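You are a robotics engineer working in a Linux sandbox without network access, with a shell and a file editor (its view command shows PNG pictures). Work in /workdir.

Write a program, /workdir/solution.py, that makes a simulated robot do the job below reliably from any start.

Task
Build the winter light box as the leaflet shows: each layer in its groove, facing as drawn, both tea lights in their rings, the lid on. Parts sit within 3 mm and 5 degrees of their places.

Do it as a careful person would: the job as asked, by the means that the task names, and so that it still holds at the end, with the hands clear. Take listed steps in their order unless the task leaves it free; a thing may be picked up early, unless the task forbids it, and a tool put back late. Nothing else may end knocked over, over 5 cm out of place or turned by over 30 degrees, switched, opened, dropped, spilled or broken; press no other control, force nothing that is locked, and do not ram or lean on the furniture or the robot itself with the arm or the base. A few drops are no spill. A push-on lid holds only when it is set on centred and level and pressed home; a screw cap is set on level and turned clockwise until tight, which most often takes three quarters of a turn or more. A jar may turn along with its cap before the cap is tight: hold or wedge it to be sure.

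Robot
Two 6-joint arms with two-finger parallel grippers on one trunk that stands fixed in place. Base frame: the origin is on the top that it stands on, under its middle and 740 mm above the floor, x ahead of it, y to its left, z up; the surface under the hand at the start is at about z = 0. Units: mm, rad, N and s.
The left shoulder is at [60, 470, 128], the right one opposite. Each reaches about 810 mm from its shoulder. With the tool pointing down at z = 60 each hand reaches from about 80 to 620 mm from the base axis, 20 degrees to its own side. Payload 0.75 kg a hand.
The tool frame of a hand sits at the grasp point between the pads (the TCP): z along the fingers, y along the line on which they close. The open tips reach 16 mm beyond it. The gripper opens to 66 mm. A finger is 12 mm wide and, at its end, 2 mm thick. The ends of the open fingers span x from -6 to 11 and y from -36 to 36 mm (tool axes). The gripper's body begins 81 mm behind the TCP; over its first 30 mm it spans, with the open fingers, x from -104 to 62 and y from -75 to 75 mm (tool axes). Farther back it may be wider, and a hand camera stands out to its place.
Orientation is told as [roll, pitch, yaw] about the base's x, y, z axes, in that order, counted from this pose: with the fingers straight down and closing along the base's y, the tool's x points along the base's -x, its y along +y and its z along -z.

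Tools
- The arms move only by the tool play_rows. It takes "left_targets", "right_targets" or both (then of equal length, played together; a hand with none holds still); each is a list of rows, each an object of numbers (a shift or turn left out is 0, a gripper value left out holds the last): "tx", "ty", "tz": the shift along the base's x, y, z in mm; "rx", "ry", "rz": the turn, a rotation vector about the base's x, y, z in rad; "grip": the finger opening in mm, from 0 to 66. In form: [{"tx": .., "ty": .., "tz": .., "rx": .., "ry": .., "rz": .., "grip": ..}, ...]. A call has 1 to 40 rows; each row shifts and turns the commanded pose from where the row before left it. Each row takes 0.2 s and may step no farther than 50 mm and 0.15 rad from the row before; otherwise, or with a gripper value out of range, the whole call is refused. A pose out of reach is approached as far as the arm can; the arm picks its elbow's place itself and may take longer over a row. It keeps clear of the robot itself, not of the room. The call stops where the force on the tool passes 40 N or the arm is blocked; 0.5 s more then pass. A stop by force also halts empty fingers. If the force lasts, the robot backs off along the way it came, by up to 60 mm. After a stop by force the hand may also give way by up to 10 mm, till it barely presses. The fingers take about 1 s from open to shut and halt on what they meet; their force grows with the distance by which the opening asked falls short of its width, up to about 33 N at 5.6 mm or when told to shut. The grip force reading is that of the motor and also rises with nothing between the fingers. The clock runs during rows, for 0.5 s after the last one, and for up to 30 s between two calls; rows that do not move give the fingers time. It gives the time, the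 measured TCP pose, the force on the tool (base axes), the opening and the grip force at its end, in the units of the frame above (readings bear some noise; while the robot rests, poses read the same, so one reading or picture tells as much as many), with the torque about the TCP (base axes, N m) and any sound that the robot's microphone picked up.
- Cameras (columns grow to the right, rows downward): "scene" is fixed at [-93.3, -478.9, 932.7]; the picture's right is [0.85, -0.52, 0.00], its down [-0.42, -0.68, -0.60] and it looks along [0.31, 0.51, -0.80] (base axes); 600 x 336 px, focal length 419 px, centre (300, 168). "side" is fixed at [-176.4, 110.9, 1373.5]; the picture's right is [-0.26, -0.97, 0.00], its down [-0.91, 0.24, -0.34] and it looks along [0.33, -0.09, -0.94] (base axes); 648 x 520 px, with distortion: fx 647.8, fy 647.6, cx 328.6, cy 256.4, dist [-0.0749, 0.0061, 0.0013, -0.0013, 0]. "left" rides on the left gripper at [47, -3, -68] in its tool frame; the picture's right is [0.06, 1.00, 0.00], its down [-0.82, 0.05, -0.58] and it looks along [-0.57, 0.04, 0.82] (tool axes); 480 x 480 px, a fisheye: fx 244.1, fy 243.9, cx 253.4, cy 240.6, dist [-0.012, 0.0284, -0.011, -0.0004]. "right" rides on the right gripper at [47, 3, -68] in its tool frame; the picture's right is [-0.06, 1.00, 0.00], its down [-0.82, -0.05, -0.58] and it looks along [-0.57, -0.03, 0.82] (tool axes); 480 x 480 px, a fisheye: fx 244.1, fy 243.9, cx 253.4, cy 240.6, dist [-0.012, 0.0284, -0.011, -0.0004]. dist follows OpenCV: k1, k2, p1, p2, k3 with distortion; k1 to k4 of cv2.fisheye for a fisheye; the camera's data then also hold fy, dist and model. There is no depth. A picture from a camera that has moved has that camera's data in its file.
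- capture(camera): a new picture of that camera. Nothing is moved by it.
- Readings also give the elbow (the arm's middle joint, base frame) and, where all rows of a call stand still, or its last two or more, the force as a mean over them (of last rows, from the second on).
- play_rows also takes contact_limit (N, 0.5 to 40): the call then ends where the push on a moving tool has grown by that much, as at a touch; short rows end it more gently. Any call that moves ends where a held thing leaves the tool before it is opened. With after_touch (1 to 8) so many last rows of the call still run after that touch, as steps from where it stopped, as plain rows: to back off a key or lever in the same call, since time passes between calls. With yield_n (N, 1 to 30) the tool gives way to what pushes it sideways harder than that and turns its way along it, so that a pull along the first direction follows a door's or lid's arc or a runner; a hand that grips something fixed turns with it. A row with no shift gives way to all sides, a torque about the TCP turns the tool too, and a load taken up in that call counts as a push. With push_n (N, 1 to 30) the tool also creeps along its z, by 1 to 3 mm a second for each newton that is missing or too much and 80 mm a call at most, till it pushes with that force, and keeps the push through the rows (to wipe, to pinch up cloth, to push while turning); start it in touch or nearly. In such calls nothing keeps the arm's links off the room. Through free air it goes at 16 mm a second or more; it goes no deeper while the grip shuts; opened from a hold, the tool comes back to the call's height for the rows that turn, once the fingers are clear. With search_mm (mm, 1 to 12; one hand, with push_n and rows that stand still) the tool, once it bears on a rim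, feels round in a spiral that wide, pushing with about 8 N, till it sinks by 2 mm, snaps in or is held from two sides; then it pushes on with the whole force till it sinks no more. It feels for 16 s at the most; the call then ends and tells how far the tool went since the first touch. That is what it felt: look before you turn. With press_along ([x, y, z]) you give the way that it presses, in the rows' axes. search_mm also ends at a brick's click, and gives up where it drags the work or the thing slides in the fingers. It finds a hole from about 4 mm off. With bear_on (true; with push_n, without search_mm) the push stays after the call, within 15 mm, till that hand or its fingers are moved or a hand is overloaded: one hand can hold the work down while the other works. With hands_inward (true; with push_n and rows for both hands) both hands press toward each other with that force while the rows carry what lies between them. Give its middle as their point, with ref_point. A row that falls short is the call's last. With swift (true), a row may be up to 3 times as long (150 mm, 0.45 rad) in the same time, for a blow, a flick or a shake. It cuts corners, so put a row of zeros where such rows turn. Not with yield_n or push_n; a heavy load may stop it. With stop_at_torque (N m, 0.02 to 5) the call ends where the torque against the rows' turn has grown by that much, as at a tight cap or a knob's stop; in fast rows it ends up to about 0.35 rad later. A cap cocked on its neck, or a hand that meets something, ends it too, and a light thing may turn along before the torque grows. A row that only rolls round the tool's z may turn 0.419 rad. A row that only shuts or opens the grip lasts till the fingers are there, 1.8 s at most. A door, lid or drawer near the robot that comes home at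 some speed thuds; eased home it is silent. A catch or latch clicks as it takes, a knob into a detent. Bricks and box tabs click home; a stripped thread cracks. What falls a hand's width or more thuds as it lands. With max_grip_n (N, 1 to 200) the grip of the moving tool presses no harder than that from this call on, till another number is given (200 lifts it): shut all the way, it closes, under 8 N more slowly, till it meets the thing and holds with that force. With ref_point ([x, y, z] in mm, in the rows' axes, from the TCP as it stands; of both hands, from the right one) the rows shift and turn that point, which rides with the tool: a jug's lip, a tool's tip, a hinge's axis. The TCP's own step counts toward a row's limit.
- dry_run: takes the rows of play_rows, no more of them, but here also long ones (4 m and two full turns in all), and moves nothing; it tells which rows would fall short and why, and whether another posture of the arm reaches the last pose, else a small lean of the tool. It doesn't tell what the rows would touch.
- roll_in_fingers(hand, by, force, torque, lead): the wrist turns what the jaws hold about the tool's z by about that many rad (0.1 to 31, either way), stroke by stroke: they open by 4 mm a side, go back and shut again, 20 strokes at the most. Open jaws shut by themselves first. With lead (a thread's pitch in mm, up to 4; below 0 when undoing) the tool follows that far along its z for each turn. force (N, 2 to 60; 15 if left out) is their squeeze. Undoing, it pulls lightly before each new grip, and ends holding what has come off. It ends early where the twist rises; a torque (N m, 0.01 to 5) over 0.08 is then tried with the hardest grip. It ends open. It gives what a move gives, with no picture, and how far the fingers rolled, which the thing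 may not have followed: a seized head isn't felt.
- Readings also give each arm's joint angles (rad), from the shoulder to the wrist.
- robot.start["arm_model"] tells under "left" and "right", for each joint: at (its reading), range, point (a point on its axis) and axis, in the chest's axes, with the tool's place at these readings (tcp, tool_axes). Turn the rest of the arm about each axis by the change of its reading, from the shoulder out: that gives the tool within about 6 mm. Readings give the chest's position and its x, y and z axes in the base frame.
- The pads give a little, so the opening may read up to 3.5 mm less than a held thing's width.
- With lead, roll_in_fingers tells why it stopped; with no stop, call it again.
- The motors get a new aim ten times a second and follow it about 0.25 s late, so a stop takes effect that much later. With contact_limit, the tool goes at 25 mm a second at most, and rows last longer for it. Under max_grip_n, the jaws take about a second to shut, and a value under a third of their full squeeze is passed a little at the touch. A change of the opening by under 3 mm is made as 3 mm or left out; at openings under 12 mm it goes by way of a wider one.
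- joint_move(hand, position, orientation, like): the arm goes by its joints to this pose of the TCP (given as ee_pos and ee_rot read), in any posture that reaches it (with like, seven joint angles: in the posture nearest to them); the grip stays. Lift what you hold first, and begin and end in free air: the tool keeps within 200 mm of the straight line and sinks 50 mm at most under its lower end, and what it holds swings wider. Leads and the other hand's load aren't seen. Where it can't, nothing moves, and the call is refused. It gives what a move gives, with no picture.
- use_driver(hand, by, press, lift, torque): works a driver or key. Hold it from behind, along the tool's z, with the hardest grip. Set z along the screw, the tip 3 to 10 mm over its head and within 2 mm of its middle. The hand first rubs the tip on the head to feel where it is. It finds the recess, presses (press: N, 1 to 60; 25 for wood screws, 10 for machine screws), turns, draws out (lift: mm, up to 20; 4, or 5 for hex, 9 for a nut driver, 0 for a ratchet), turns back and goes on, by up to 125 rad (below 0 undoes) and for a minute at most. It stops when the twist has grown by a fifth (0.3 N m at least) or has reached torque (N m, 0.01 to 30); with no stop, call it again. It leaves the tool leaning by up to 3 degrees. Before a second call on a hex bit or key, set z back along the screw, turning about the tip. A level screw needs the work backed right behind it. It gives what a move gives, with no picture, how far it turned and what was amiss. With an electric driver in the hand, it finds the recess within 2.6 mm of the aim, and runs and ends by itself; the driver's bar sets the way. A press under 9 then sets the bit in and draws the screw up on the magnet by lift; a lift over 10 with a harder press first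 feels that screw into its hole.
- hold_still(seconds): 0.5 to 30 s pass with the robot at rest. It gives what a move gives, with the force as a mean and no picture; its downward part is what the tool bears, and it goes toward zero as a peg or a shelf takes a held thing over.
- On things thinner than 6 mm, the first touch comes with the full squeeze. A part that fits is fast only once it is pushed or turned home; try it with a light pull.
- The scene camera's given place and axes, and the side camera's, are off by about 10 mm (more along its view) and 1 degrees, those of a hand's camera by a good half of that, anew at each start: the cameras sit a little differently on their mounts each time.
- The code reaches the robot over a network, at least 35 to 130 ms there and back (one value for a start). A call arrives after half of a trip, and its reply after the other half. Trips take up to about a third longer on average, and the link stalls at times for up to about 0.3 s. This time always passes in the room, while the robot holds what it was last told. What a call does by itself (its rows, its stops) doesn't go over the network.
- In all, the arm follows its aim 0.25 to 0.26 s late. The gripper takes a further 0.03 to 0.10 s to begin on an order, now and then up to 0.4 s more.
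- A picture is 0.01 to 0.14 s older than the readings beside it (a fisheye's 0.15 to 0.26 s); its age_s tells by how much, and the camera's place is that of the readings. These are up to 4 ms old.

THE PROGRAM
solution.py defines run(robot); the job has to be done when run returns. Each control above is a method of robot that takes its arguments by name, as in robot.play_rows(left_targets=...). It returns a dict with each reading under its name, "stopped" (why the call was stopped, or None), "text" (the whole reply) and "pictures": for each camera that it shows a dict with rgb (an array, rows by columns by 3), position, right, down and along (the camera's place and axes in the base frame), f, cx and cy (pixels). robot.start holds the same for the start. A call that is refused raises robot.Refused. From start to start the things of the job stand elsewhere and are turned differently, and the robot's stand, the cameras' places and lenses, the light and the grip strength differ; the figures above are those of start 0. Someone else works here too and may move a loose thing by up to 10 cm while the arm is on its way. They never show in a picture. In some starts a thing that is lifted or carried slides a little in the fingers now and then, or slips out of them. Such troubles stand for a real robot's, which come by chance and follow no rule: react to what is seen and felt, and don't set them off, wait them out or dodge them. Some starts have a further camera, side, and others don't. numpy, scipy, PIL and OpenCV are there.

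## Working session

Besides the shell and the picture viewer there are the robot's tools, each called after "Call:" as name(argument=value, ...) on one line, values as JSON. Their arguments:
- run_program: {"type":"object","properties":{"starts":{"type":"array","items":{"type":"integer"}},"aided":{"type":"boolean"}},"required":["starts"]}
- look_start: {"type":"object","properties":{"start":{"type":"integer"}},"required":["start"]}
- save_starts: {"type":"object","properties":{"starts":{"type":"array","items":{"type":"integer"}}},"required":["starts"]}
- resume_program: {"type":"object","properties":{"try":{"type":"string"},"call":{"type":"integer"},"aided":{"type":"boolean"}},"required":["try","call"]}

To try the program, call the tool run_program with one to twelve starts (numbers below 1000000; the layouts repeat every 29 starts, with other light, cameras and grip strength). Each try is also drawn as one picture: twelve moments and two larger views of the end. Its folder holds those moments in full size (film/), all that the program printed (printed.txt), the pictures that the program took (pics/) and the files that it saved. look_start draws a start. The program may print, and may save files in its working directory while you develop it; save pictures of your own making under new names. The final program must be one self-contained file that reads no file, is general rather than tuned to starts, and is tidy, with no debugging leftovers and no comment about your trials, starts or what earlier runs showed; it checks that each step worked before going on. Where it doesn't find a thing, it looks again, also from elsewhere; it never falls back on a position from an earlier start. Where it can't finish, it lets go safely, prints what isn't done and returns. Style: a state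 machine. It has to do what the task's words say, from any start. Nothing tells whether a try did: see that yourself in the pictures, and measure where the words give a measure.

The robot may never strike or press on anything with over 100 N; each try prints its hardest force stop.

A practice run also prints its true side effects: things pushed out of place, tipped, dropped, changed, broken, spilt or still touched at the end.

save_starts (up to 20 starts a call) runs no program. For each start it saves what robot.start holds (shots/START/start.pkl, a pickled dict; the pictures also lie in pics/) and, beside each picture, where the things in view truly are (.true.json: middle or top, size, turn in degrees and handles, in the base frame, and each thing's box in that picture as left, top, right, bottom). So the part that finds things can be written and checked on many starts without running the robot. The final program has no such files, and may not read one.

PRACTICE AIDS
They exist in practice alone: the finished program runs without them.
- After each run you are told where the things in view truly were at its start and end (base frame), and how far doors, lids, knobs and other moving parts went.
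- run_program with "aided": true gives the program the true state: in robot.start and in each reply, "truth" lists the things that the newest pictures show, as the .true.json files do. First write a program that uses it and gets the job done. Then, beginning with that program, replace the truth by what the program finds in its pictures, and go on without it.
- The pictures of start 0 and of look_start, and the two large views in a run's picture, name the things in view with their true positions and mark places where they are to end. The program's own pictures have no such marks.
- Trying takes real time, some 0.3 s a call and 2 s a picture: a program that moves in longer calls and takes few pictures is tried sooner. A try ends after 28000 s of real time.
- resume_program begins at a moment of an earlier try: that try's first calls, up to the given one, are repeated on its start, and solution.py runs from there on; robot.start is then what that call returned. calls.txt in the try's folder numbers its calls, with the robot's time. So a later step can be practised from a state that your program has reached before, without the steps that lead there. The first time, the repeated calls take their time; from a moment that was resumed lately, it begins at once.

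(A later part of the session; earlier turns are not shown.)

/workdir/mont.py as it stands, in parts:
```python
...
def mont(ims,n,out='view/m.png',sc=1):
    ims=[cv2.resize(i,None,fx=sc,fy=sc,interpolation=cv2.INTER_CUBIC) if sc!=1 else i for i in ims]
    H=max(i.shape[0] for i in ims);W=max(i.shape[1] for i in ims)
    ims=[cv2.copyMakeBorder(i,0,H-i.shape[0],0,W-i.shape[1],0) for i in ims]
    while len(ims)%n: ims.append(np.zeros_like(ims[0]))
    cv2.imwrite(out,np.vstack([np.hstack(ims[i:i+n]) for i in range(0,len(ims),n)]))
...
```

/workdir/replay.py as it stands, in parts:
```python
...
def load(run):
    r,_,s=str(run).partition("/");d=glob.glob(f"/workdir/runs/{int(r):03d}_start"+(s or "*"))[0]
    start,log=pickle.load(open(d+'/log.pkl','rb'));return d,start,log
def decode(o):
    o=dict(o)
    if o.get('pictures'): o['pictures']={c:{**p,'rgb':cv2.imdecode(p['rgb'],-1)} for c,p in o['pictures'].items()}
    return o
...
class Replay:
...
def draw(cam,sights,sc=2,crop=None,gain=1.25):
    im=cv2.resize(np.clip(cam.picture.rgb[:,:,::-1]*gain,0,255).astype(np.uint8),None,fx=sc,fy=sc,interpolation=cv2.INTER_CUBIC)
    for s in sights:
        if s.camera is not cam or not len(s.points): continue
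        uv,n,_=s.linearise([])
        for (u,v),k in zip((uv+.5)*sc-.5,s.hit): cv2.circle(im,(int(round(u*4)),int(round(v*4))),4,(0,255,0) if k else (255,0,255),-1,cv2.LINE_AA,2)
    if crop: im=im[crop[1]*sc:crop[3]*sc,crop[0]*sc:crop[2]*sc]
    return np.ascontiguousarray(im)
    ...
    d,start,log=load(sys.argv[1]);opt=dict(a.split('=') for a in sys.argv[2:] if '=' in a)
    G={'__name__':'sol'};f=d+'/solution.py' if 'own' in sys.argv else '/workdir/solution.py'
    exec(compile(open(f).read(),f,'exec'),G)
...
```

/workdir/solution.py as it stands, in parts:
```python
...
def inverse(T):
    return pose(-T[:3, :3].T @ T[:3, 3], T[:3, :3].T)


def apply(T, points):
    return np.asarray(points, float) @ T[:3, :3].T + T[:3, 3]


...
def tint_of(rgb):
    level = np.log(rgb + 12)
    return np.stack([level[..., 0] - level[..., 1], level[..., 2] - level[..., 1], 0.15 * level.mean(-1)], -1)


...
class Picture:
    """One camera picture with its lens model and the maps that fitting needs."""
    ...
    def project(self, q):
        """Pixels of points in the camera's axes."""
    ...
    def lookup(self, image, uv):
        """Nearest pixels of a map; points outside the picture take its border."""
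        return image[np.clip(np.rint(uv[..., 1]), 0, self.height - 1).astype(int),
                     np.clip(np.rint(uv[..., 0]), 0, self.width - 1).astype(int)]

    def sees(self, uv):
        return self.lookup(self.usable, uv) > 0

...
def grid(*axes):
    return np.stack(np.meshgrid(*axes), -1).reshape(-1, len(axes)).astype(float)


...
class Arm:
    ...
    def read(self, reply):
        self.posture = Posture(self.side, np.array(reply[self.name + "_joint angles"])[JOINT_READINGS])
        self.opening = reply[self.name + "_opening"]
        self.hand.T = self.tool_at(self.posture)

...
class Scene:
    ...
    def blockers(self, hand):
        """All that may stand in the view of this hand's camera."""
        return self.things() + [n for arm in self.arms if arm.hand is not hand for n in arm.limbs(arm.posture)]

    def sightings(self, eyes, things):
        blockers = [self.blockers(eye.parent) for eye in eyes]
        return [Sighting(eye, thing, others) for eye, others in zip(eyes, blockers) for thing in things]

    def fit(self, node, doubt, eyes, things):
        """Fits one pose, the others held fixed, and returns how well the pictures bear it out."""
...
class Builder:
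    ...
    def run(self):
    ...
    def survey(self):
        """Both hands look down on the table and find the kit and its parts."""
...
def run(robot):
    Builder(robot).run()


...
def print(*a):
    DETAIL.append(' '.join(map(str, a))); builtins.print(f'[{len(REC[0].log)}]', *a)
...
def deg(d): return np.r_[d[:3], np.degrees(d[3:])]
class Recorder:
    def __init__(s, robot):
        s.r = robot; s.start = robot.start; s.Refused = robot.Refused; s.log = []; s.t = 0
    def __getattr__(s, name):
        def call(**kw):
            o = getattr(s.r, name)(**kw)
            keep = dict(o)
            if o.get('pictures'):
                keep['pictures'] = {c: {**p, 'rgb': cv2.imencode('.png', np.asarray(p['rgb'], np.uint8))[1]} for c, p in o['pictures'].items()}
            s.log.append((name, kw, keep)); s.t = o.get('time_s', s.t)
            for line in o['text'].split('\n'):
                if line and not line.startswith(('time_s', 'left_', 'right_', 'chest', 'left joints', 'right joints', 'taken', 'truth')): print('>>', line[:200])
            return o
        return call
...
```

View /workdir/runs/016_start45/film.png

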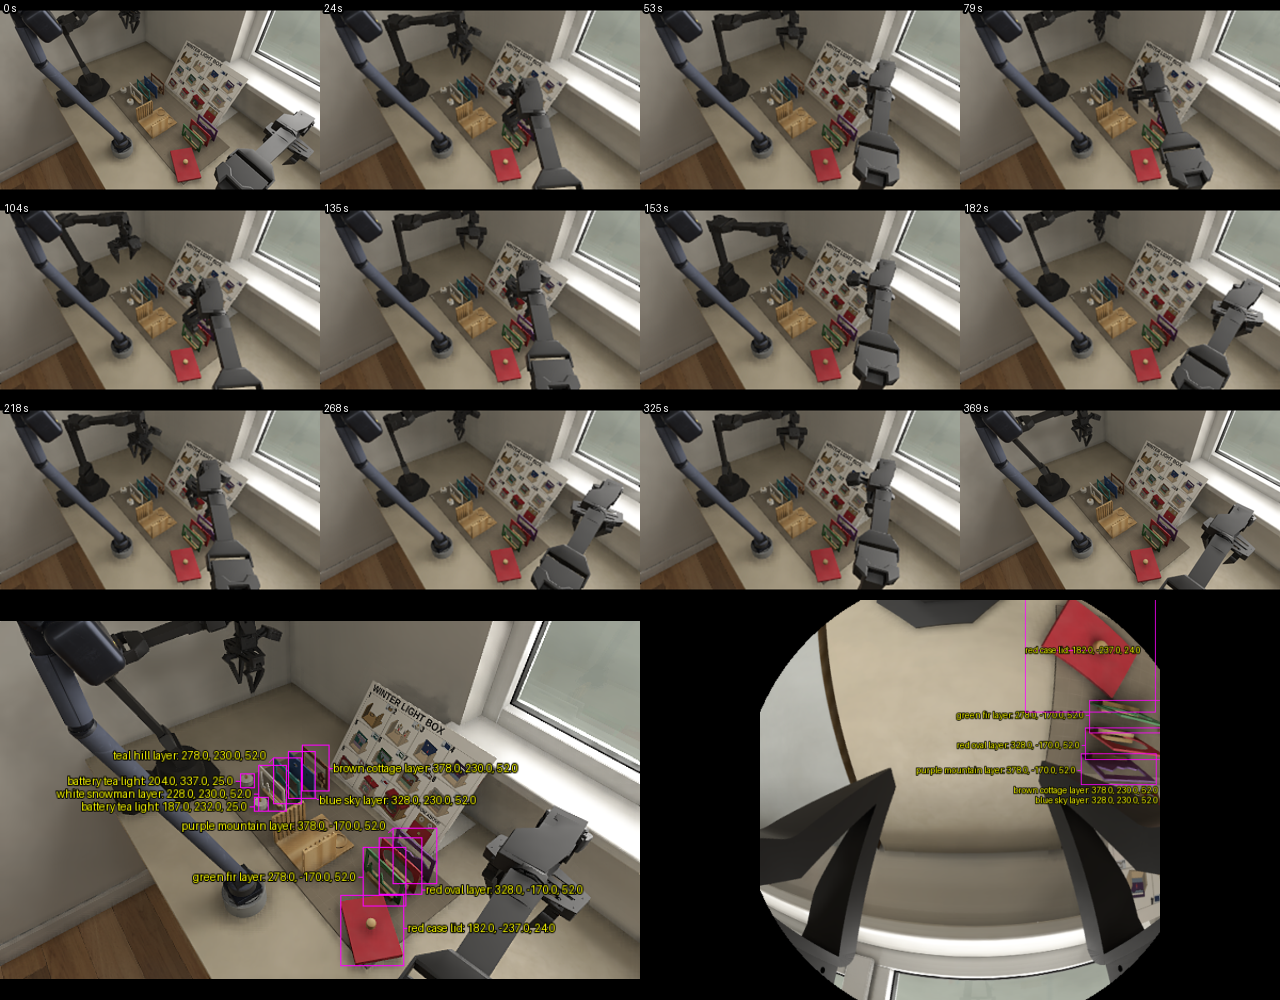

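```bash
cd /workdir && ls runs/016_start45/pics | grep png | head -30 | tr '\n' ' '; cat mont.py; sed -n 1,45p runs/016_start56/detail.txt | cut -c1-170
```

```text
000_left.png 000_right.png 000_scene.png 000_side.png 004_left.png 006_left.png 010_right.png 012_right.png 013_left.png 014_right.png 018_left.png 020_left.png 024_right.png 026_right.png 027_left.png 028_right.png 032_left.png 034_left.png 038_right.png 040_right.png 041_left.png 042_right.png 046_left.png 048_left.png 052_right.png 054_right.png 055_left.png 056_right.png 060_left.png 062_left.png import cv2,numpy as np,sys
def mont(ims,n,out='view/m.png',sc=1):
    ims=[cv2.resize(i,None,fx=sc,fy=sc,interpolation=cv2.INTER_CUBIC) if sc!=1 else i for i in ims]
    H=max(i.shape[0] for i in ims);W=max(i.shape[1] for i in ims)
    ims=[cv2.copyMakeBorder(i,0,H-i.shape[0],0,W-i.shape[1],0) for i in ims]
    while len(ims)%n: ims.append(np.zeros_like(ims[0]))
    cv2.imwrite(out,np.vstack([np.hstack(ims[i:i+n]) for i in range(0,len(ims),n)]))
if __name__=='__main__':
    n=int(sys.argv[1]);sc=float(sys.argv[2]);ims=[]
    for f in sys.argv[3:]:
        i=cv2.imread(f);cv2.putText(i,f.split('/')[-1][:-4],(2,12),0,0.4,(0,255,255),1);ims.append(i)
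    mont(ims,n,sc=sc)
== survey  call 0 t=0 open [65.9, 65.9]
   look#14 | l 0.6,0.1 k0.63/318 c0.90/228 p0.00/0 | r 1.2,0.1 k0.68/312 c0.90/270 p0.00/0 | c 0.5 -0.5 0.1
   find left tea light [272.9 307.7   6.1]
   find right tea light [223.6 149.9   5.4]
   find blue layer [435.1 180.3  52. ]
   find purple layer [ 483.2 -219.    52. ]
   find teal layer [385.1 180.3  52. ]
   find green layer [ 383.2 -218.4   52. ]
   find brown layer [485.  179.7  52. ]
   find white layer [335.  179.8  52. ]
   find red layer [ 433.2 -219.    52. ]
   find lid [ 296.4 -301.6    4.2]
== approach left tea light call 14 t=16.9 open [65.9, 65.9]
   look#19 | l 4.0,0.2 k0.71/51 c0.00/0 p0.97/107 | c 0.5 -0.5 0.1 dp -2.8 0.4 -0.5 -0.9 3.9 -0.0
   look#21 | l 1.0,0.2 k0.88/48 c0.00/0 p0.91/116 | c 0.5 -0.5 0.1 dp 0.1 -0.1 -0.2 0.4 0.6 -0.0
   plan left cost 7.4 seat [54. 34. 14.] tool z [ 0.  0. -1.] x [-0.26  0.97  0.  ]
== grasp left tea light call 22 t=40.1 open [54.0, 65.9]
   look#25 | l 0.2,0.1 k0.76/41 c0.00/0 p0.86/94 | c 0.5 -0.5 0.1 dp -0.1 -0.0 -0.5 -1.1 -0.9 -0.0
== carry left tea light call 25 t=44.5 open [36.4, 65.9]
Setback in CARRY: the left arm cannot reach there
== recover left tea light call 25 t=44.5 open [36.4, 65.9]
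== carry left tea light call 25 t=44.5 open [36.4, 65.9]
Setback in CARRY: the left arm cannot reach there
== recover left tea light call 25 t=44.5 open [36.4, 65.9]
== carry left tea light call 25 t=44.5 open [36.4, 65.9]
Setback in CARRY: the left arm cannot reach there
== recover left tea light call 25 t=44.5 open [36.4, 65.9]
== carry left tea light call 25 t=44.5 open [36.4, 65.9]
Setback in CARRY: the left arm cannot reach there
== recover left tea light call 25 t=44.5 open [36.4, 65.9]
== carry left tea light call 25 t=44.5 open [36.4, 65.9]
Setback in CARRY: the left arm cannot reach there
== recover left tea light call 25 t=44.5 open [36.4, 65.9]
== carry left tea light call 25 t=44.5 open [36.4, 65.9]
Setback in CARRY: the left arm cannot reach there
== recover left tea light call 25 t=44.5 open [36.4, 65.9]
== carry left tea light call 25 t=44.5 open [36.4, 65.9]
   look#27 | l 0.3,0.2 k0.83/41 c0.00/0 p0.86/93 | c 0.5 -0.5 0.1 dp -0.0 -0.1 -0.0 -0.2 0.1 0.0
   look#31 | l 1.0,0.1 k0.73/37 c0.00/0 p0.88/93 | r 9.1,1.3 k0.56/54 c0.00/0 p0.48/69 | c 0.5 -0.5 0.1 dp -0.1 0.2 0.3 0.3 0.3 -0.1
== align left tea light call 31 t=57.6 open [36.4, 65.9]
   look#34 | l 0.8,0.3 k0.78/36 c0.00/0 p0.84/92 | r 0.2,0.1 k0.54/52 c0.00/0 p0.51/65 | c 0.5 -0.5 0.1 dp 0.0 0.0 -0.1 0.1 0.1 0.0
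      stage z 8.0 miss [ 0.9 -1.  -0.1] OK
== insert left tea light call 34 t=60.0 open [36.4, 65.9]
   look#37 | l 0.9,0.2 k0.80/35 c0.00/0 p0.84/90 | r 0.5,0.0 k0.60/50 c0.00/0 p0.37/70 | c 0.5 -0.5 0.1 dp 0.1 0.0 0.1 0.4 0.4 -0.0
      stage z 0.0 miss [-0.7  0.5  0.6] OK
```

```bash
cd /workdir && cat > t23.py <<'E'
"""kit location scores for logged runs"""
from replay import *
import math
def go(run,rounds=1):
    d,start,log=load(run);G={'__name__':'sol'};f='/workdir/solution.py'
    exec(compile(open(f).read(),f,'exec'),G)
    G['REC'][0]=rec=G['Recorder'](Replay(start,log,12*rounds+1));G['print']=lambda *a:None
    Scene=G['Scene'];fit=Scene.fit;sweep=G['sweep'];out=[];ims=[]
    def fit2(self,node,doubt,eyes,things):
        r=fit(self,node,doubt,eyes,things)
        if self.kit in things:
            S=self.sightings(eyes,things);G['refine']([node],S,[node.T],(0.7,))
            out.append('%s(%d,%d,%d) %.2f[k%.2f c%.2f]'%('lr'[eyes[0].parent is self.arms[1].hand],*self.kit.T[:2,3],math.degrees(G['yaw_of'](self.kit.T)),r,G['support'](S,[self.kit]),G['support'](S,[self.case])))
            ims.append(draw(eyes[0],S,1))
        return r
    Scene.fit=fit2
    try: G['Builder'](rec).run()
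    except End: pass
    print(run,' '.join(out));return ims
if __name__=='__main__':
    if len(sys.argv)==3: mont(go(sys.argv[1],int(sys.argv[2]))[:6],3)
    else:
        for d in sorted(glob.glob('runs/01[356]_start*/log.pkl')): go(d.split('/')[1].replace('_start','/'))
E
python t23.py 16/45 3; python t23.py 2>&1 | grep -v DIVERGED
```

```text
16/45 r(210,30,0) 0.84[k0.80 c0.89] r(210,30,0) 0.80[k0.71 c0.87] r(220,40,0) 0.81[k0.82 c0.77]
013/1 l(200,50,-6) 0.86[k0.81 c0.93] r(230,30,-6) 0.84[k0.78 c0.91]
013/11 l(330,-100,6) 0.84[k0.83 c0.86] r(280,-110,0) 0.81[k0.71 c0.91]
013/13 l(280,-70,0) 0.84[k0.77 c0.95] r(250,-60,0) 0.81[k0.72 c0.90]
013/2 l(210,-30,0) 0.88[k0.82 c0.94] r(240,-40,6) 0.84[k0.82 c0.87]
013/21 l(300,70,0) 0.76[k0.66 c0.88] r(310,100,6) 0.75[k0.64 c0.84]
013/3 l(160,-60,-6) 0.87[k0.85 c0.89] r(160,-20,6) 0.83[k0.77 c0.89]
013/4 l(160,10,0) 0.83[k0.74 c0.90] r(210,-30,6) 0.87[k0.81 c0.92]
013/6 l(340,-20,0) 0.76[k0.65 c0.90] r(300,-30,0) 0.78[k0.66 c0.92]
013/7 l(260,60,0) 0.83[k0.76 c0.92] r(290,30,0) 0.79[k0.73 c0.84]
013/9 l(220,20,0) 0.85[k0.81 c0.89] r(230,50,0) 0.84[k0.78 c0.91]
015/10 l(220,-50,0) 0.85[k0.79 c0.92] r(240,-60,0) 0.84[k0.78 c0.89]
015/12 l(200,40,0) 0.82[k0.73 c0.90] r(200,50,0) 0.81[k0.74 c0.85]
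015/14 l(190,-20,0) 0.86[k0.80 c0.93] r(220,-20,0) 0.84[k0.79 c0.89]
015/15 l(120,-30,-6) 0.78[k0.67 c0.90] r(160,-30,0) 0.80[k0.74 c0.86]
015/25 l(240,-10,0) 0.84[k0.79 c0.90] r(210,-30,0) 0.81[k0.75 c0.87]
015/28 l(290,20,-6) 0.76[k0.63 c0.93] r(330,10,0) 0.81[k0.68 c0.93]
015/8 l(260,-70,0) 0.85[k0.80 c0.90] r(300,-70,0) 0.81[k0.73 c0.90]
015/9 l(210,20,0) 0.84[k0.81 c0.89] r(230,50,0) 0.83[k0.76 c0.90]
016/45 r(210,30,0) 0.84[k0.80 c0.89]
016/46 l(200,-20,0) 0.85[k0.77 c0.94] r(230,-30,0) 0.85[k0.80 c0.89]
016/47 l(280,-60,0) 0.84[k0.78 c0.89] r(270,-80,0) 0.80[k0.73 c0.89]
016/48 l(280,30,0) 0.82[k0.75 c0.91] r(280,-10,0) 0.83[k0.74 c0.94]
016/49 l(230,-10,-6) 0.86[k0.80 c0.90] r(230,-10,0) 0.85[k0.81 c0.88]
016/51 l(230,-10,0) 0.87[k0.81 c0.93] r(210,-20,0) 0.84[k0.80 c0.88]
016/52 l(330,-40,0) 0.78[k0.67 c0.93] r(310,-20,0) 0.76[k0.68 c0.87]
016/53 l(220,-30,0) 0.87[k0.80 c0.93] r(220,-20,0) 0.83[k0.77 c0.89]
016/55 l(260,-100,0) 0.81[k0.74 c0.88] r(270,-60,0) 0.81[k0.72 c0.91]
016/56 l(350,20,0) 0.75[k0.63 c0.90] r(330,-40,0) 0.79[k0.69 c0.92]
```

View /workdir/view/m.png

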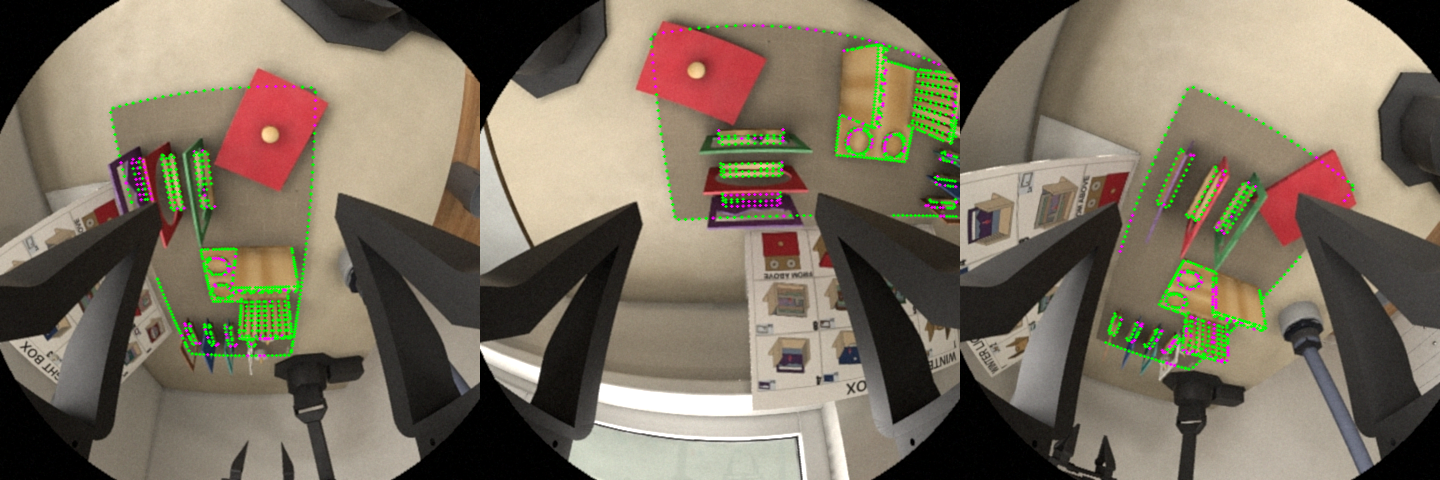

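```bash
cd /workdir && python mont.py 3 1 runs/016_start45/pics/013_left.png runs/016_start45/pics/014_right.png runs/016_start46/pics/013_left.png
```

```text
(no output)
```

View /workdir/view/m.png

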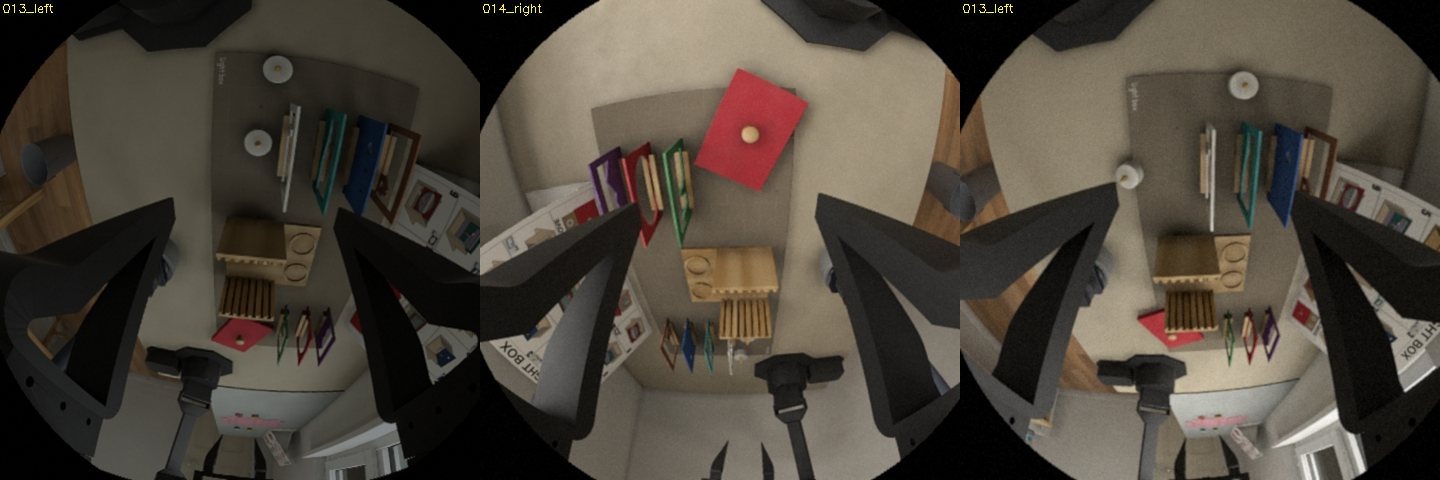

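```bash
cd /workdir && cat > t24.py <<'E'
"""colour of the table in start pictures and first lookouts"""
import sys,glob,pickle,numpy as np,cv2
from solution import *
from builtins import print
from replay import load,decode
np.set_printoptions(precision=2,suppress=True,linewidth=200)
def table(p):
    P=Picture(p);pts=grid(range(60,420,15),range(-600,600,15),[0]);q=apply(inverse(P.stated),pts);uv=P.project(q)
    k=P.sees(uv)&(uv[:,1]<200)&(q[:,2]>0);c=P.lookup(P.smooth,uv[k]);t=tint_of(c)
    return np.median(c,0),np.median(t,0),np.percentile(t[:,2],75)
if sys.argv[1]=='runs':
    for d in sorted(glob.glob('runs/01[356]_start*/log.pkl')):
        start,log=pickle.load(open(d,'rb'));out=d[5:-8]
        for i,c in ((10,'left'),(11,'right')):
            o=[l for l in log[:14] if l[0]=='capture' and l[1]['camera']==c][2][2]
            m,t,b=table(decode(o)['pictures'][c]);m0,t0,b0=table(start['pictures'][c]);out+=f' | {t} {b:.2f} start {t0}'
        print(out)
else:
    R=[]
    for d in glob.glob('shots/*/start.pkl'):
        st=pickle.load(open(d,'rb'))
        for c in ('left','right'):
            m,t,b=table(st['pictures'][c]);P=Picture(st['pictures'][c]);g=P.rgb.mean(2)
            noise=np.median(np.abs(g-cv2.GaussianBlur(g,(0,0),1))[40:180,150:330])/m.mean()*1000
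            R.append((int(d.split('/')[1]),c=='right',*t,noise))
    R=np.array(R);print(len(R));print(np.percentile(R[:,2:],[0,2,10,50,90,98,100],axis=0))
    for j,n in enumerate(('r/g','b/g','bright','noise')):
        o=R[np.argsort(R[:,2+j])];print(n,'low',[(int(r[0]),'lr'[int(r[1])]) for r in o[:5]],'high',[(int(r[0]),'lr'[int(r[1])]) for r in o[::-1][:5]])
E
python t24.py runs; python t24.py shots
```

```text
013_start1 | [ 0.06 -0.15  0.69] 0.72 start [ 0.06 -0.15  0.71] | [ 0.08 -0.15  0.73] 0.78 start [ 0.07 -0.16  0.76]
013_start11 | [ 0.1  -0.19  0.73] 0.74 start [ 0.11 -0.2   0.69] | [ 0.07 -0.14  0.7 ] 0.73 start [ 0.08 -0.14  0.68]
013_start13 | [ 0.07 -0.16  0.71] 0.72 start [ 0.08 -0.17  0.69] | [ 0.1  -0.14  0.71] 0.76 start [ 0.1  -0.15  0.71]
013_start2 | [ 0.12 -0.2   0.72] 0.73 start [ 0.13 -0.2   0.69] | [ 0.09 -0.16  0.7 ] 0.75 start [ 0.1  -0.17  0.71]
013_start21 | [ 0.09 -0.15  0.72] 0.76 start [ 0.1  -0.16  0.72] | [ 0.09 -0.15  0.76] 0.77 start [ 0.09 -0.15  0.77]
013_start3 | [ 0.1 -0.2  0.7] 0.72 start [ 0.1  -0.2   0.71] | [ 0.11 -0.18  0.73] 0.78 start [ 0.12 -0.2   0.7 ]
013_start4 | [ 0.06 -0.16  0.69] 0.72 start [ 0.07 -0.16  0.7 ] | [ 0.1  -0.18  0.72] 0.78 start [ 0.08 -0.19  0.77]
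013_start6 | [ 0.07 -0.17  0.74] 0.75 start [ 0.08 -0.18  0.7 ] | [ 0.06 -0.16  0.74] 0.78 start [ 0.08 -0.18  0.73]
013_start7 | [ 0.11 -0.17  0.69] 0.73 start [ 0.11 -0.17  0.72] | [ 0.07 -0.14  0.77] 0.79 start [ 0.06 -0.14  0.76]
013_start9 | [ 0.08 -0.16  0.69] 0.72 start [ 0.08 -0.16  0.71] | [ 0.09 -0.14  0.72] 0.77 start [ 0.09 -0.16  0.75]
015_start10 | [ 0.11 -0.19  0.7 ] 0.72 start [ 0.12 -0.2   0.69] | [ 0.12 -0.17  0.72] 0.76 start [ 0.12 -0.19  0.7 ]
015_start12 | [ 0.07 -0.16  0.68] 0.71 start [ 0.07 -0.16  0.7 ] | [ 0.11 -0.17  0.72] 0.78 start [ 0.1  -0.19  0.75]
015_start14 | [ 0.04 -0.16  0.7 ] 0.72 start [ 0.05 -0.17  0.7 ] | [ 0.12 -0.16  0.71] 0.75 start [ 0.12 -0.18  0.69]
015_start15 | [ 0.07 -0.18  0.7 ] 0.71 start [ 0.07 -0.18  0.7 ] | [ 0.09 -0.14  0.71] 0.76 start [ 0.09 -0.17  0.69]
015_start25 | [ 0.1  -0.18  0.7 ] 0.72 start [ 0.11 -0.19  0.69] | [ 0.13 -0.18  0.71] 0.74 start [ 0.13 -0.19  0.71]
015_start28 | [ 0.08 -0.17  0.72] 0.75 start [ 0.09 -0.17  0.7 ] | [ 0.05 -0.13  0.73] 0.74 start [ 0.06 -0.14  0.71]
015_start8 | [ 0.11 -0.19  0.72] 0.73 start [ 0.11 -0.19  0.69] | [ 0.1  -0.18  0.74] 0.79 start [ 0.12 -0.19  0.72]
015_start9 | [ 0.08 -0.16  0.69] 0.72 start [ 0.08 -0.16  0.71] | [ 0.09 -0.14  0.72] 0.77 start [ 0.09 -0.16  0.75]
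016_start45 | [ 0.05 -0.15  0.61] 0.64 start [ 0.06 -0.16  0.6 ] | [ 0.08 -0.14  0.72] 0.77 start [ 0.08 -0.15  0.75]
016_start46 | [ 0.08 -0.16  0.68] 0.71 start [ 0.08 -0.17  0.7 ] | [ 0.06 -0.11  0.73] 0.78 start [ 0.06 -0.13  0.72]
016_start47 | [ 0.08 -0.19  0.73] 0.74 start [ 0.09 -0.19  0.71] | [ 0.08 -0.14  0.72] 0.76 start [ 0.09 -0.16  0.71]
016_start48 | [ 0.08 -0.18  0.71] 0.73 start [ 0.09 -0.18  0.71] | [ 0.1  -0.15  0.79] 0.82 start [ 0.12 -0.17  0.75]
016_start49 | [ 0.07 -0.16  0.72] 0.74 start [ 0.07 -0.17  0.7 ] | [ 0.13 -0.17  0.73] 0.78 start [ 0.14 -0.2   0.71]
016_start51 | [ 0.11 -0.19  0.7 ] 0.73 start [ 0.12 -0.19  0.69] | [ 0.07 -0.12  0.71] 0.76 start [ 0.07 -0.15  0.69]
016_start52 | [ 0.12 -0.21  0.73] 0.75 start [ 0.12 -0.22  0.71] | [ 0.12 -0.16  0.77] 0.78 start [ 0.14 -0.18  0.73]
016_start53 | [ 0.1  -0.19  0.7 ] 0.72 start [ 0.1  -0.19  0.7 ] | [ 0.13 -0.19  0.69] 0.73 start [ 0.13 -0.2   0.67]
016_start55 | [ 0.1  -0.2   0.73] 0.74 start [ 0.11 -0.2   0.7 ] | [ 0.06 -0.13  0.72] 0.77 start [ 0.07 -0.14  0.71]
016_start56 | [ 0.04 -0.13  0.73] 0.75 start [ 0.05 -0.14  0.71] | [ 0.04 -0.13  0.75] 0.77 start [ 0.05 -0.14  0.72]
80
[[ 0.03 -0.21  0.68  2.15]
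 [ 0.04 -0.21  0.68  2.79]
 [ 0.06 -0.2   0.69  4.72]
 [ 0.1  -0.17  0.71  7.2 ]
 [ 0.12 -0.15  0.75 12.94]
 [ 0.14 -0.14  0.77 14.97]
 [ 0.15 -0.12  0.78 16.36]]
r/g low [(33, 'l'), (36, 'r'), (16, 'r'), (14, 'l'), (32, 'l')] high [(18, 'r'), (37, 'l'), (16, 'l'), (0, 'l'), (25, 'r')]
b/g low [(30, 'r'), (34, 'l'), (37, 'l'), (5, 'l'), (2, 'l')] high [(36, 'r'), (33, 'l'), (7, 'r'), (11, 'r'), (28, 'r')]
bright low [(11, 'r'), (22, 'r'), (14, 'r'), (17, 'r'), (34, 'l')] high [(29, 'r'), (4, 'r'), (21, 'r'), (0, 'r'), (38, 'r')]
noise low [(4, 'r'), (9, 'r'), (16, 'r'), (21, 'r'), (33, 'r')] high [(29, 'l'), (25, 'l'), (15, 'r'), (2, 'l'), (17, 'l')]
```

Call:
save_starts(starts=[1000,1001,1002,1003,1004,1005,1006,1007,1008,1009,1010,1011,1012,1013,1014,1015,1016,1017,1018,1019])

```text
shots/1000: start.pkl, pics/000_scene.true.json, pics/000_right.true.json, pics/000_left.true.json, pics/000_side.true.json
shots/1001: start.pkl, pics/000_scene.true.json, pics/000_right.true.json, pics/000_left.true.json, pics/000_side.true.json
shots/1002: start.pkl, pics/000_scene.true.json, pics/000_right.true.json, pics/000_left.true.json, pics/000_side.true.json
shots/1003: start.pkl, pics/000_scene.true.json, pics/000_right.true.json, pics/000_left.true.json, pics/000_side.true.json
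shots/1004: start.pkl, pics/000_scene.true.json, pics/000_right.true.json, pics/000_left.true.json, pics/000_side.true.json
shots/1005: start.pkl, pics/000_scene.true.json, pics/000_right.true.json, pics/000_left.true.json, pics/000_side.true.json
shots/1006: start.pkl, pics/000_scene.true.json, pics/000_right.true.json, pics/000_left.true.json, pics/000_side.true.json
shots/1007: start.pkl, pics/000_scene.true.json, pics/000_right.true.json, pics/000_left.true.json, pics/000_side.true.json
shots/1008: start.pkl, pics/000_scene.true.json, pics/000_right.true.json, pics/000_left.true.json, pics/000_side.true.json
shots/1009: start.pkl, pics/000_scene.true.json, pics/000_right.true.json, pics/000_left.true.json, pics/000_side.true.json
shots/1010: start.pkl, pics/000_scene.true.json, pics/000_right.true.json, pics/000_left.true.json, pics/000_side.true.json
shots/1011: start.pkl, pics/000_scene.true.json, pics/000_right.true.json, pics/000_left.true.json, pics/000_side.true.json
shots/1012: start.pkl, pics/000_scene.true.json, pics/000_right.true.json, pics/000_left.true.json, pics/000_side.true.json
shots/1013: start.pkl, pics/000_scene.true.json, pics/000_right.true.json, pics/000_left.true.json, pics/000_side.true.json
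shots/1014: start.pkl, pics/000_scene.true.json, pics/000_right.true.json, pics/000_left.true.json, pics/000_side.true.json
shots/1015: start.pkl, pics/000_scene.true.json, pics/000_right.true.json, pics/000_left.true.json, pics/000_side.true.json
shots/1016: start.pkl, pics/000_scene.true.json, pics/000_right.true.json, pics/000_left.true.json, pics/000_side.true.json
shots/1017: start.pkl, pics/000_scene.true.json, pics/000_right.true.json, pics/000_left.true.json, pics/000_side.true.json
shots/1018: start.pkl, pics/000_scene.true.json, pics/000_right.true.json, pics/000_left.true.json, pics/000_side.true.json
shots/1019: start.pkl, pics/000_scene.true.json, pics/000_right.true.json, pics/000_left.true.json, pics/000_side.true.json
```

Call:
save_starts(starts=[1020,1021,1022,1023,1024,1025,1026,1027,1028,1029,1030,1031,1032,1033,1034,1035,1036,1037,1038,1039])

```text
shots/1020: start.pkl, pics/000_scene.true.json, pics/000_right.true.json, pics/000_left.true.json, pics/000_side.true.json
shots/1021: start.pkl, pics/000_scene.true.json, pics/000_right.true.json, pics/000_left.true.json, pics/000_side.true.json
shots/1022: start.pkl, pics/000_scene.true.json, pics/000_right.true.json, pics/000_left.true.json, pics/000_side.true.json
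shots/1023: start.pkl, pics/000_scene.true.json, pics/000_right.true.json, pics/000_left.true.json, pics/000_side.true.json
shots/1024: start.pkl, pics/000_scene.true.json, pics/000_right.true.json, pics/000_left.true.json, pics/000_side.true.json
shots/1025: start.pkl, pics/000_scene.true.json, pics/000_right.true.json, pics/000_left.true.json, pics/000_side.true.json
shots/1026: start.pkl, pics/000_scene.true.json, pics/000_right.true.json, pics/000_left.true.json, pics/000_side.true.json
shots/1027: start.pkl, pics/000_scene.true.json, pics/000_right.true.json, pics/000_left.true.json, pics/000_side.true.json
shots/1028: start.pkl, pics/000_scene.true.json, pics/000_right.true.json, pics/000_left.true.json, pics/000_side.true.json
shots/1029: start.pkl, pics/000_scene.true.json, pics/000_right.true.json, pics/000_left.true.json, pics/000_side.true.json
shots/1030: start.pkl, pics/000_scene.true.json, pics/000_right.true.json, pics/000_left.true.json, pics/000_side.true.json
shots/1031: start.pkl, pics/000_scene.true.json, pics/000_right.true.json, pics/000_left.true.json, pics/000_side.true.json
shots/1032: start.pkl, pics/000_scene.true.json, pics/000_right.true.json, pics/000_left.true.json, pics/000_side.true.json
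shots/1033: start.pkl, pics/000_scene.true.json, pics/000_right.true.json, pics/000_left.true.json, pics/000_side.true.json
shots/1034: start.pkl, pics/000_scene.true.json, pics/000_right.true.json, pics/000_left.true.json, pics/000_side.true.json
shots/1035: start.pkl, pics/000_scene.true.json, pics/000_right.true.json, pics/000_left.true.json, pics/000_side.true.json
shots/1036: start.pkl, pics/000_scene.true.json, pics/000_right.true.json, pics/000_left.true.json, pics/000_side.true.json
shots/1037: start.pkl, pics/000_scene.true.json, pics/000_right.true.json, pics/000_left.true.json, pics/000_side.true.json
shots/1038: start.pkl, pics/000_scene.true.json, pics/000_right.true.json, pics/000_left.true.json, pics/000_side.true.json
shots/1039: start.pkl, pics/000_scene.true.json, pics/000_right.true.json, pics/000_left.true.json, pics/000_side.true.json
```

Call:
save_starts(starts=[1040,1041,1042,1043,1044,1045,1046,1047,1048,1049,1050,1051,1052,1053,1054,1055,1056,1057,1058,1059])

```text
shots/1040: start.pkl, pics/000_scene.true.json, pics/000_right.true.json, pics/000_left.true.json, pics/000_side.true.json
shots/1041: start.pkl, pics/000_scene.true.json, pics/000_right.true.json, pics/000_left.true.json, pics/000_side.true.json
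shots/1042: start.pkl, pics/000_scene.true.json, pics/000_right.true.json, pics/000_left.true.json, pics/000_side.true.json
shots/1043: start.pkl, pics/000_scene.true.json, pics/000_right.true.json, pics/000_left.true.json, pics/000_side.true.json
shots/1044: start.pkl, pics/000_scene.true.json, pics/000_right.true.json, pics/000_left.true.json, pics/000_side.true.json
shots/1045: start.pkl, pics/000_scene.true.json, pics/000_right.true.json, pics/000_left.true.json, pics/000_side.true.json
shots/1046: start.pkl, pics/000_scene.true.json, pics/000_right.true.json, pics/000_left.true.json, pics/000_side.true.json
shots/1047: start.pkl, pics/000_scene.true.json, pics/000_right.true.json, pics/000_left.true.json, pics/000_side.true.json
shots/1048: start.pkl, pics/000_scene.true.json, pics/000_right.true.json, pics/000_left.true.json, pics/000_side.true.json
shots/1049: start.pkl, pics/000_scene.true.json, pics/000_right.true.json, pics/000_left.true.json, pics/000_side.true.json
shots/1050: start.pkl, pics/000_scene.true.json, pics/000_right.true.json, pics/000_left.true.json, pics/000_side.true.json
shots/1051: start.pkl, pics/000_scene.true.json, pics/000_right.true.json, pics/000_left.true.json, pics/000_side.true.json
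shots/1052: start.pkl, pics/000_scene.true.json, pics/000_right.true.json, pics/000_left.true.json, pics/000_side.true.json
shots/1053: start.pkl, pics/000_scene.true.json, pics/000_right.true.json, pics/000_left.true.json, pics/000_side.true.json
shots/1054: start.pkl, pics/000_scene.true.json, pics/000_right.true.json, pics/000_left.true.json, pics/000_side.true.json
shots/1055: start.pkl, pics/000_scene.true.json, pics/000_right.true.json, pics/000_left.true.json, pics/000_side.true.json
shots/1056: start.pkl, pics/000_scene.true.json, pics/000_right.true.json, pics/000_left.true.json, pics/000_side.true.json
shots/1057: start.pkl, pics/000_scene.true.json, pics/000_right.true.json, pics/000_left.true.json, pics/000_side.true.json
shots/1058: start.pkl, pics/000_scene.true.json, pics/000_right.true.json, pics/000_left.true.json, pics/000_side.true.json
shots/1059: start.pkl, pics/000_scene.true.json, pics/000_right.true.json, pics/000_left.true.json, pics/000_side.true.json
```

Call:
save_starts(starts=[1060,1061,1062,1063,1064,1065,1066,1067,1068,1069,1070,1071,1072,1073,1074,1075,1076,1077,1078,45])

```text
shots/1060: start.pkl, pics/000_scene.true.json, pics/000_right.true.json, pics/000_left.true.json, pics/000_side.true.json
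shots/1061: start.pkl, pics/000_scene.true.json, pics/000_right.true.json, pics/000_left.true.json, pics/000_side.true.json
shots/1062: start.pkl, pics/000_scene.true.json, pics/000_right.true.json, pics/000_left.true.json, pics/000_side.true.json
shots/1063: start.pkl, pics/000_scene.true.json, pics/000_right.true.json, pics/000_left.true.json, pics/000_side.true.json
shots/1064: start.pkl, pics/000_scene.true.json, pics/000_right.true.json, pics/000_left.true.json, pics/000_side.true.json
shots/1065: start.pkl, pics/000_scene.true.json, pics/000_right.true.json, pics/000_left.true.json, pics/000_side.true.json
shots/1066: start.pkl, pics/000_scene.true.json, pics/000_right.true.json, pics/000_left.true.json, pics/000_side.true.json
shots/1067: start.pkl, pics/000_scene.true.json, pics/000_right.true.json, pics/000_left.true.json, pics/000_side.true.json
shots/1068: start.pkl, pics/000_scene.true.json, pics/000_right.true.json, pics/000_left.true.json, pics/000_side.true.json
shots/1069: start.pkl, pics/000_scene.true.json, pics/000_right.true.json, pics/000_left.true.json, pics/000_side.true.json
shots/1070: start.pkl, pics/000_scene.true.json, pics/000_right.true.json, pics/000_left.true.json, pics/000_side.true.json
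shots/1071: start.pkl, pics/000_scene.true.json, pics/000_right.true.json, pics/000_left.true.json, pics/000_side.true.json
shots/1072: start.pkl, pics/000_scene.true.json, pics/000_right.true.json, pics/000_left.true.json, pics/000_side.true.json
shots/1073: start.pkl, pics/000_scene.true.json, pics/000_right.true.json, pics/000_left.true.json, pics/000_side.true.json
shots/1074: start.pkl, pics/000_scene.true.json, pics/000_right.true.json, pics/000_left.true.json, pics/000_side.true.json
shots/1075: start.pkl, pics/000_scene.true.json, pics/000_right.true.json, pics/000_left.true.json, pics/000_side.true.json
shots/1076: start.pkl, pics/000_scene.true.json, pics/000_right.true.json, pics/000_left.true.json, pics/000_side.true.json
shots/1077: start.pkl, pics/000_scene.true.json, pics/000_right.true.json, pics/000_left.true.json, pics/000_side.true.json
shots/1078: start.pkl, pics/000_scene.true.json, pics/000_right.true.json, pics/000_left.true.json, pics/000_side.true.json
shots/45: start.pkl, pics/000_scene.true.json, pics/000_right.true.json, pics/000_left.true.json, pics/000_side.true.json
```

```bash
cd /workdir && python t24.py shots && python - <<'E'
import glob,cv2,numpy as np
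from mont import mont
ims=[]
for s in list(range(1000,1079))+[45]:
    i=cv2.resize(cv2.imread(f'shots/{s}/pics/000_left.png'),(140,140),interpolation=cv2.INTER_AREA);cv2.putText(i,str(s),(2,12),0,.4,(0,255,255),1);ims.append(i)
mont(ims,10)
E
```

```text
240
[[ 0.01 -0.25  0.6   2.12]
 [ 0.04 -0.21  0.68  2.59]
 [ 0.06 -0.2   0.69  4.14]
 [ 0.09 -0.18  0.71  7.55]
 [ 0.12 -0.14  0.75 12.68]
 [ 0.14 -0.14  0.77 15.04]
 [ 0.18 -0.11  0.78 16.36]]
r/g low [(1052, 'r'), (1036, 'r'), (33, 'l'), (1024, 'r'), (1063, 'r')] high [(1049, 'l'), (18, 'r'), (37, 'l'), (1075, 'l'), (1065, 'l')]
b/g low [(1045, 'l'), (1049, 'l'), (1052, 'l'), (1066, 'l'), (1041, 'l')] high [(1002, 'r'), (36, 'r'), (1052, 'r'), (33, 'l'), (1056, 'r')]
bright low [(45, 'l'), (1046, 'l'), (1024, 'l'), (1064, 'r'), (1075, 'l')] high [(1019, 'r'), (1036, 'r'), (29, 'r'), (1053, 'r'), (1007, 'r')]
noise low [(1024, 'r'), (4, 'r'), (1002, 'r'), (9, 'r'), (1034, 'r')] high [(29, 'l'), (1018, 'l'), (1041, 'l'), (1076, 'l'), (1011, 'l')]
```

View /workdir/view/m.png

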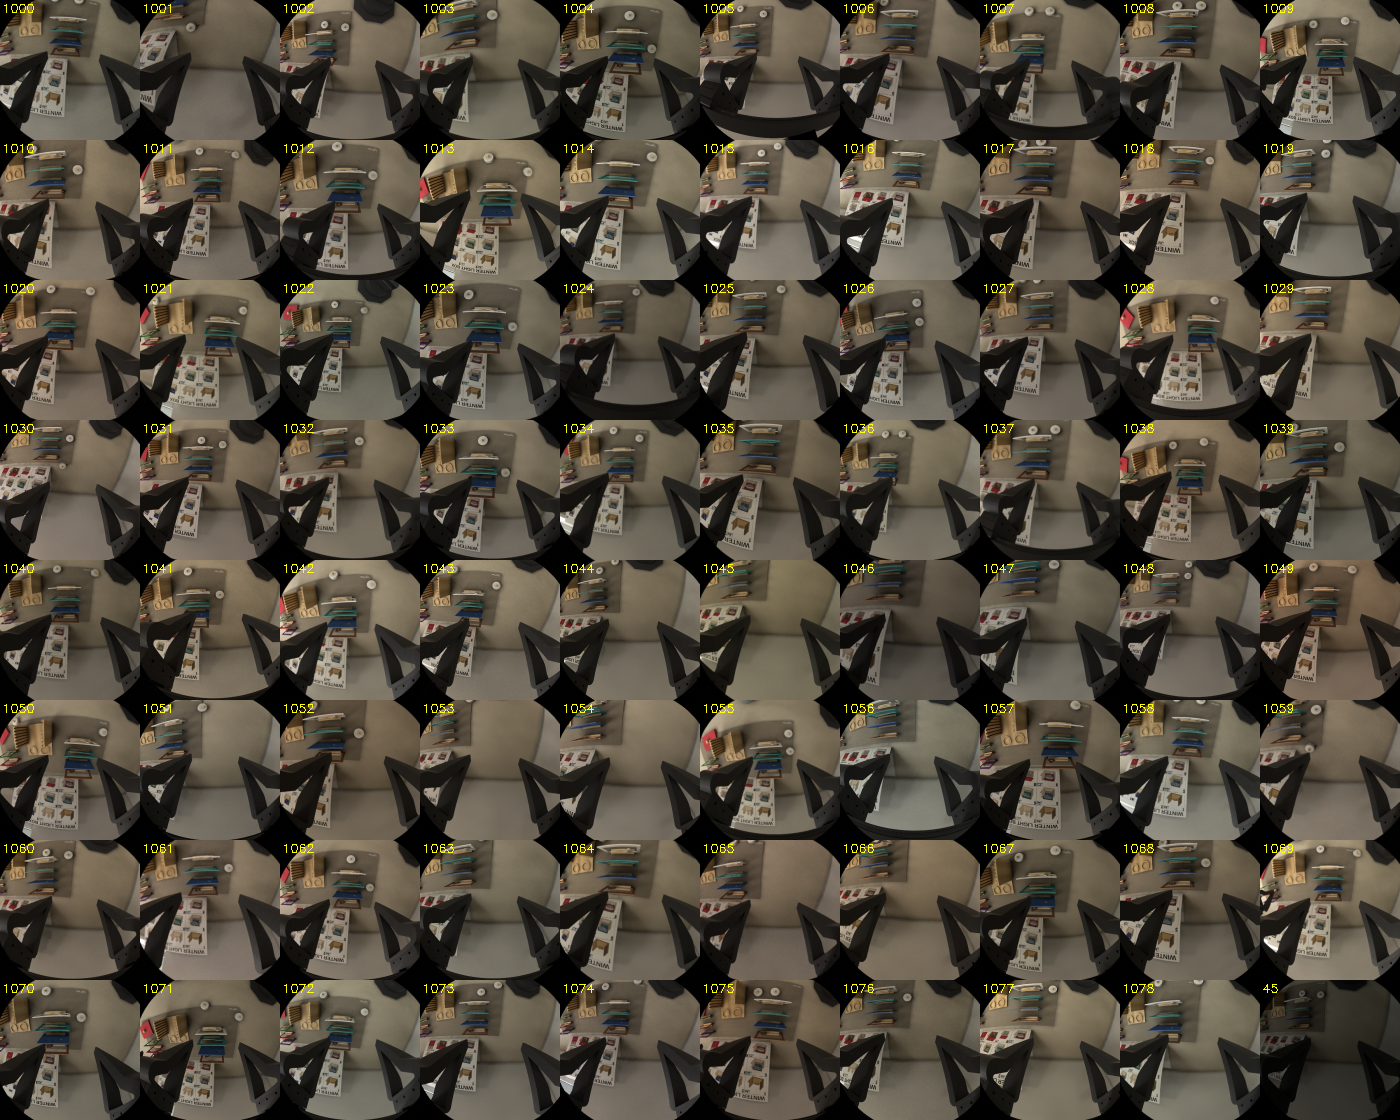

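```bash
cd /workdir && cat > t25.py <<'E'
from replay import *
import math
np.set_printoptions(precision=3,suppress=True,linewidth=200)
R=[]
for d in sorted(glob.glob('runs/01[356]_start*/log.pkl')):
    run=d.split('/')[1].replace('_start','/')
    if run=='016/45': continue
    d,start,log=load(run);G={'__name__':'sol'};exec(compile(open('solution.py').read(),'s','exec'),G)
    G['REC'][0]=rec=G['Recorder'](Replay(start,log,14));G['print']=lambda *a:None
    b=G['Builder'](rec);b.survey();sc=b.scene
    for k,e in enumerate(sc.eyes):
        P=e.picture;px=P.smooth[:180][P.usable[:180]>0]
        def samp(th,pts):
            keep,uv=G['in_view'](e,th,np.array(pts,float),sc.blockers(e.parent));return np.median(P.lookup(P.smooth,uv[keep]),0)
        R.append((k,*samp(sc.kit,[(x,y,6.1) for x in (-95,-40,110,175) for y in range(-300,301,20)]),*samp(sc.case,[(x,y,13.6) for x in range(20,80,8) for y in range(-66,67,8)]),*np.percentile(px,[50,60,70,80],axis=0).ravel()))
R=np.array(R);np.save('view/R.npy',R)
t=G['tint_of']
for name,c in (('board',R[:,1:4]),('wood',R[:,4:7])):
    print(name,'raw',t(c).mean(0),t(c).std(0))
    for j,p in enumerate((50,60,70,80)):
        m=R[:,7+3*j:10+3*j];ref=np.exp(np.log(m).mean(0));n=t(c*ref/m);print('  ',p,ref,n.mean(0),n.std(0),'l',n[R[:,0]==0].mean(0),'r',n[R[:,0]==1].mean(0))
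E
python t25.py
```

```text
board raw [ 0.11 -0.17  0.69] [0.03 0.02 0.01]
   50 [136.75 116.35  96.04] [ 0.11 -0.17  0.69] [0.06 0.01 0.02] l [ 0.14 -0.17  0.71] r [ 0.07 -0.18  0.68]
   60 [146.78 130.12 108.08] [ 0.11 -0.17  0.69] [0.03 0.01 0.02] l [ 0.12 -0.16  0.72] r [ 0.09 -0.18  0.67]
   70 [153.97 139.35 116.  ] [ 0.11 -0.17  0.69] [0.02 0.01 0.02] l [ 0.11 -0.16  0.71] r [ 0.11 -0.18  0.67]
   80 [162.12 147.89 123.56] [ 0.11 -0.17  0.69] [0.01 0.01 0.02] l [ 0.1  -0.16  0.71] r [ 0.11 -0.18  0.68]
wood raw [ 0.19 -0.34  0.73] [0.03 0.05 0.02]
   50 [136.75 116.35  96.04] [ 0.19 -0.34  0.73] [0.05 0.05 0.03] l [ 0.22 -0.29  0.76] r [ 0.17 -0.39  0.7 ]
   60 [146.78 130.12 108.08] [ 0.19 -0.34  0.73] [0.03 0.05 0.03] l [ 0.19 -0.29  0.76] r [ 0.19 -0.39  0.7 ]
   70 [153.97 139.35 116.  ] [ 0.19 -0.34  0.73] [0.03 0.05 0.03] l [ 0.18 -0.29  0.76] r [ 0.21 -0.39  0.7 ]
   80 [162.12 147.89 123.56] [ 0.19 -0.34  0.73] [0.02 0.06 0.03] l [ 0.17 -0.28  0.76] r [ 0.21 -0.39  0.71]
```

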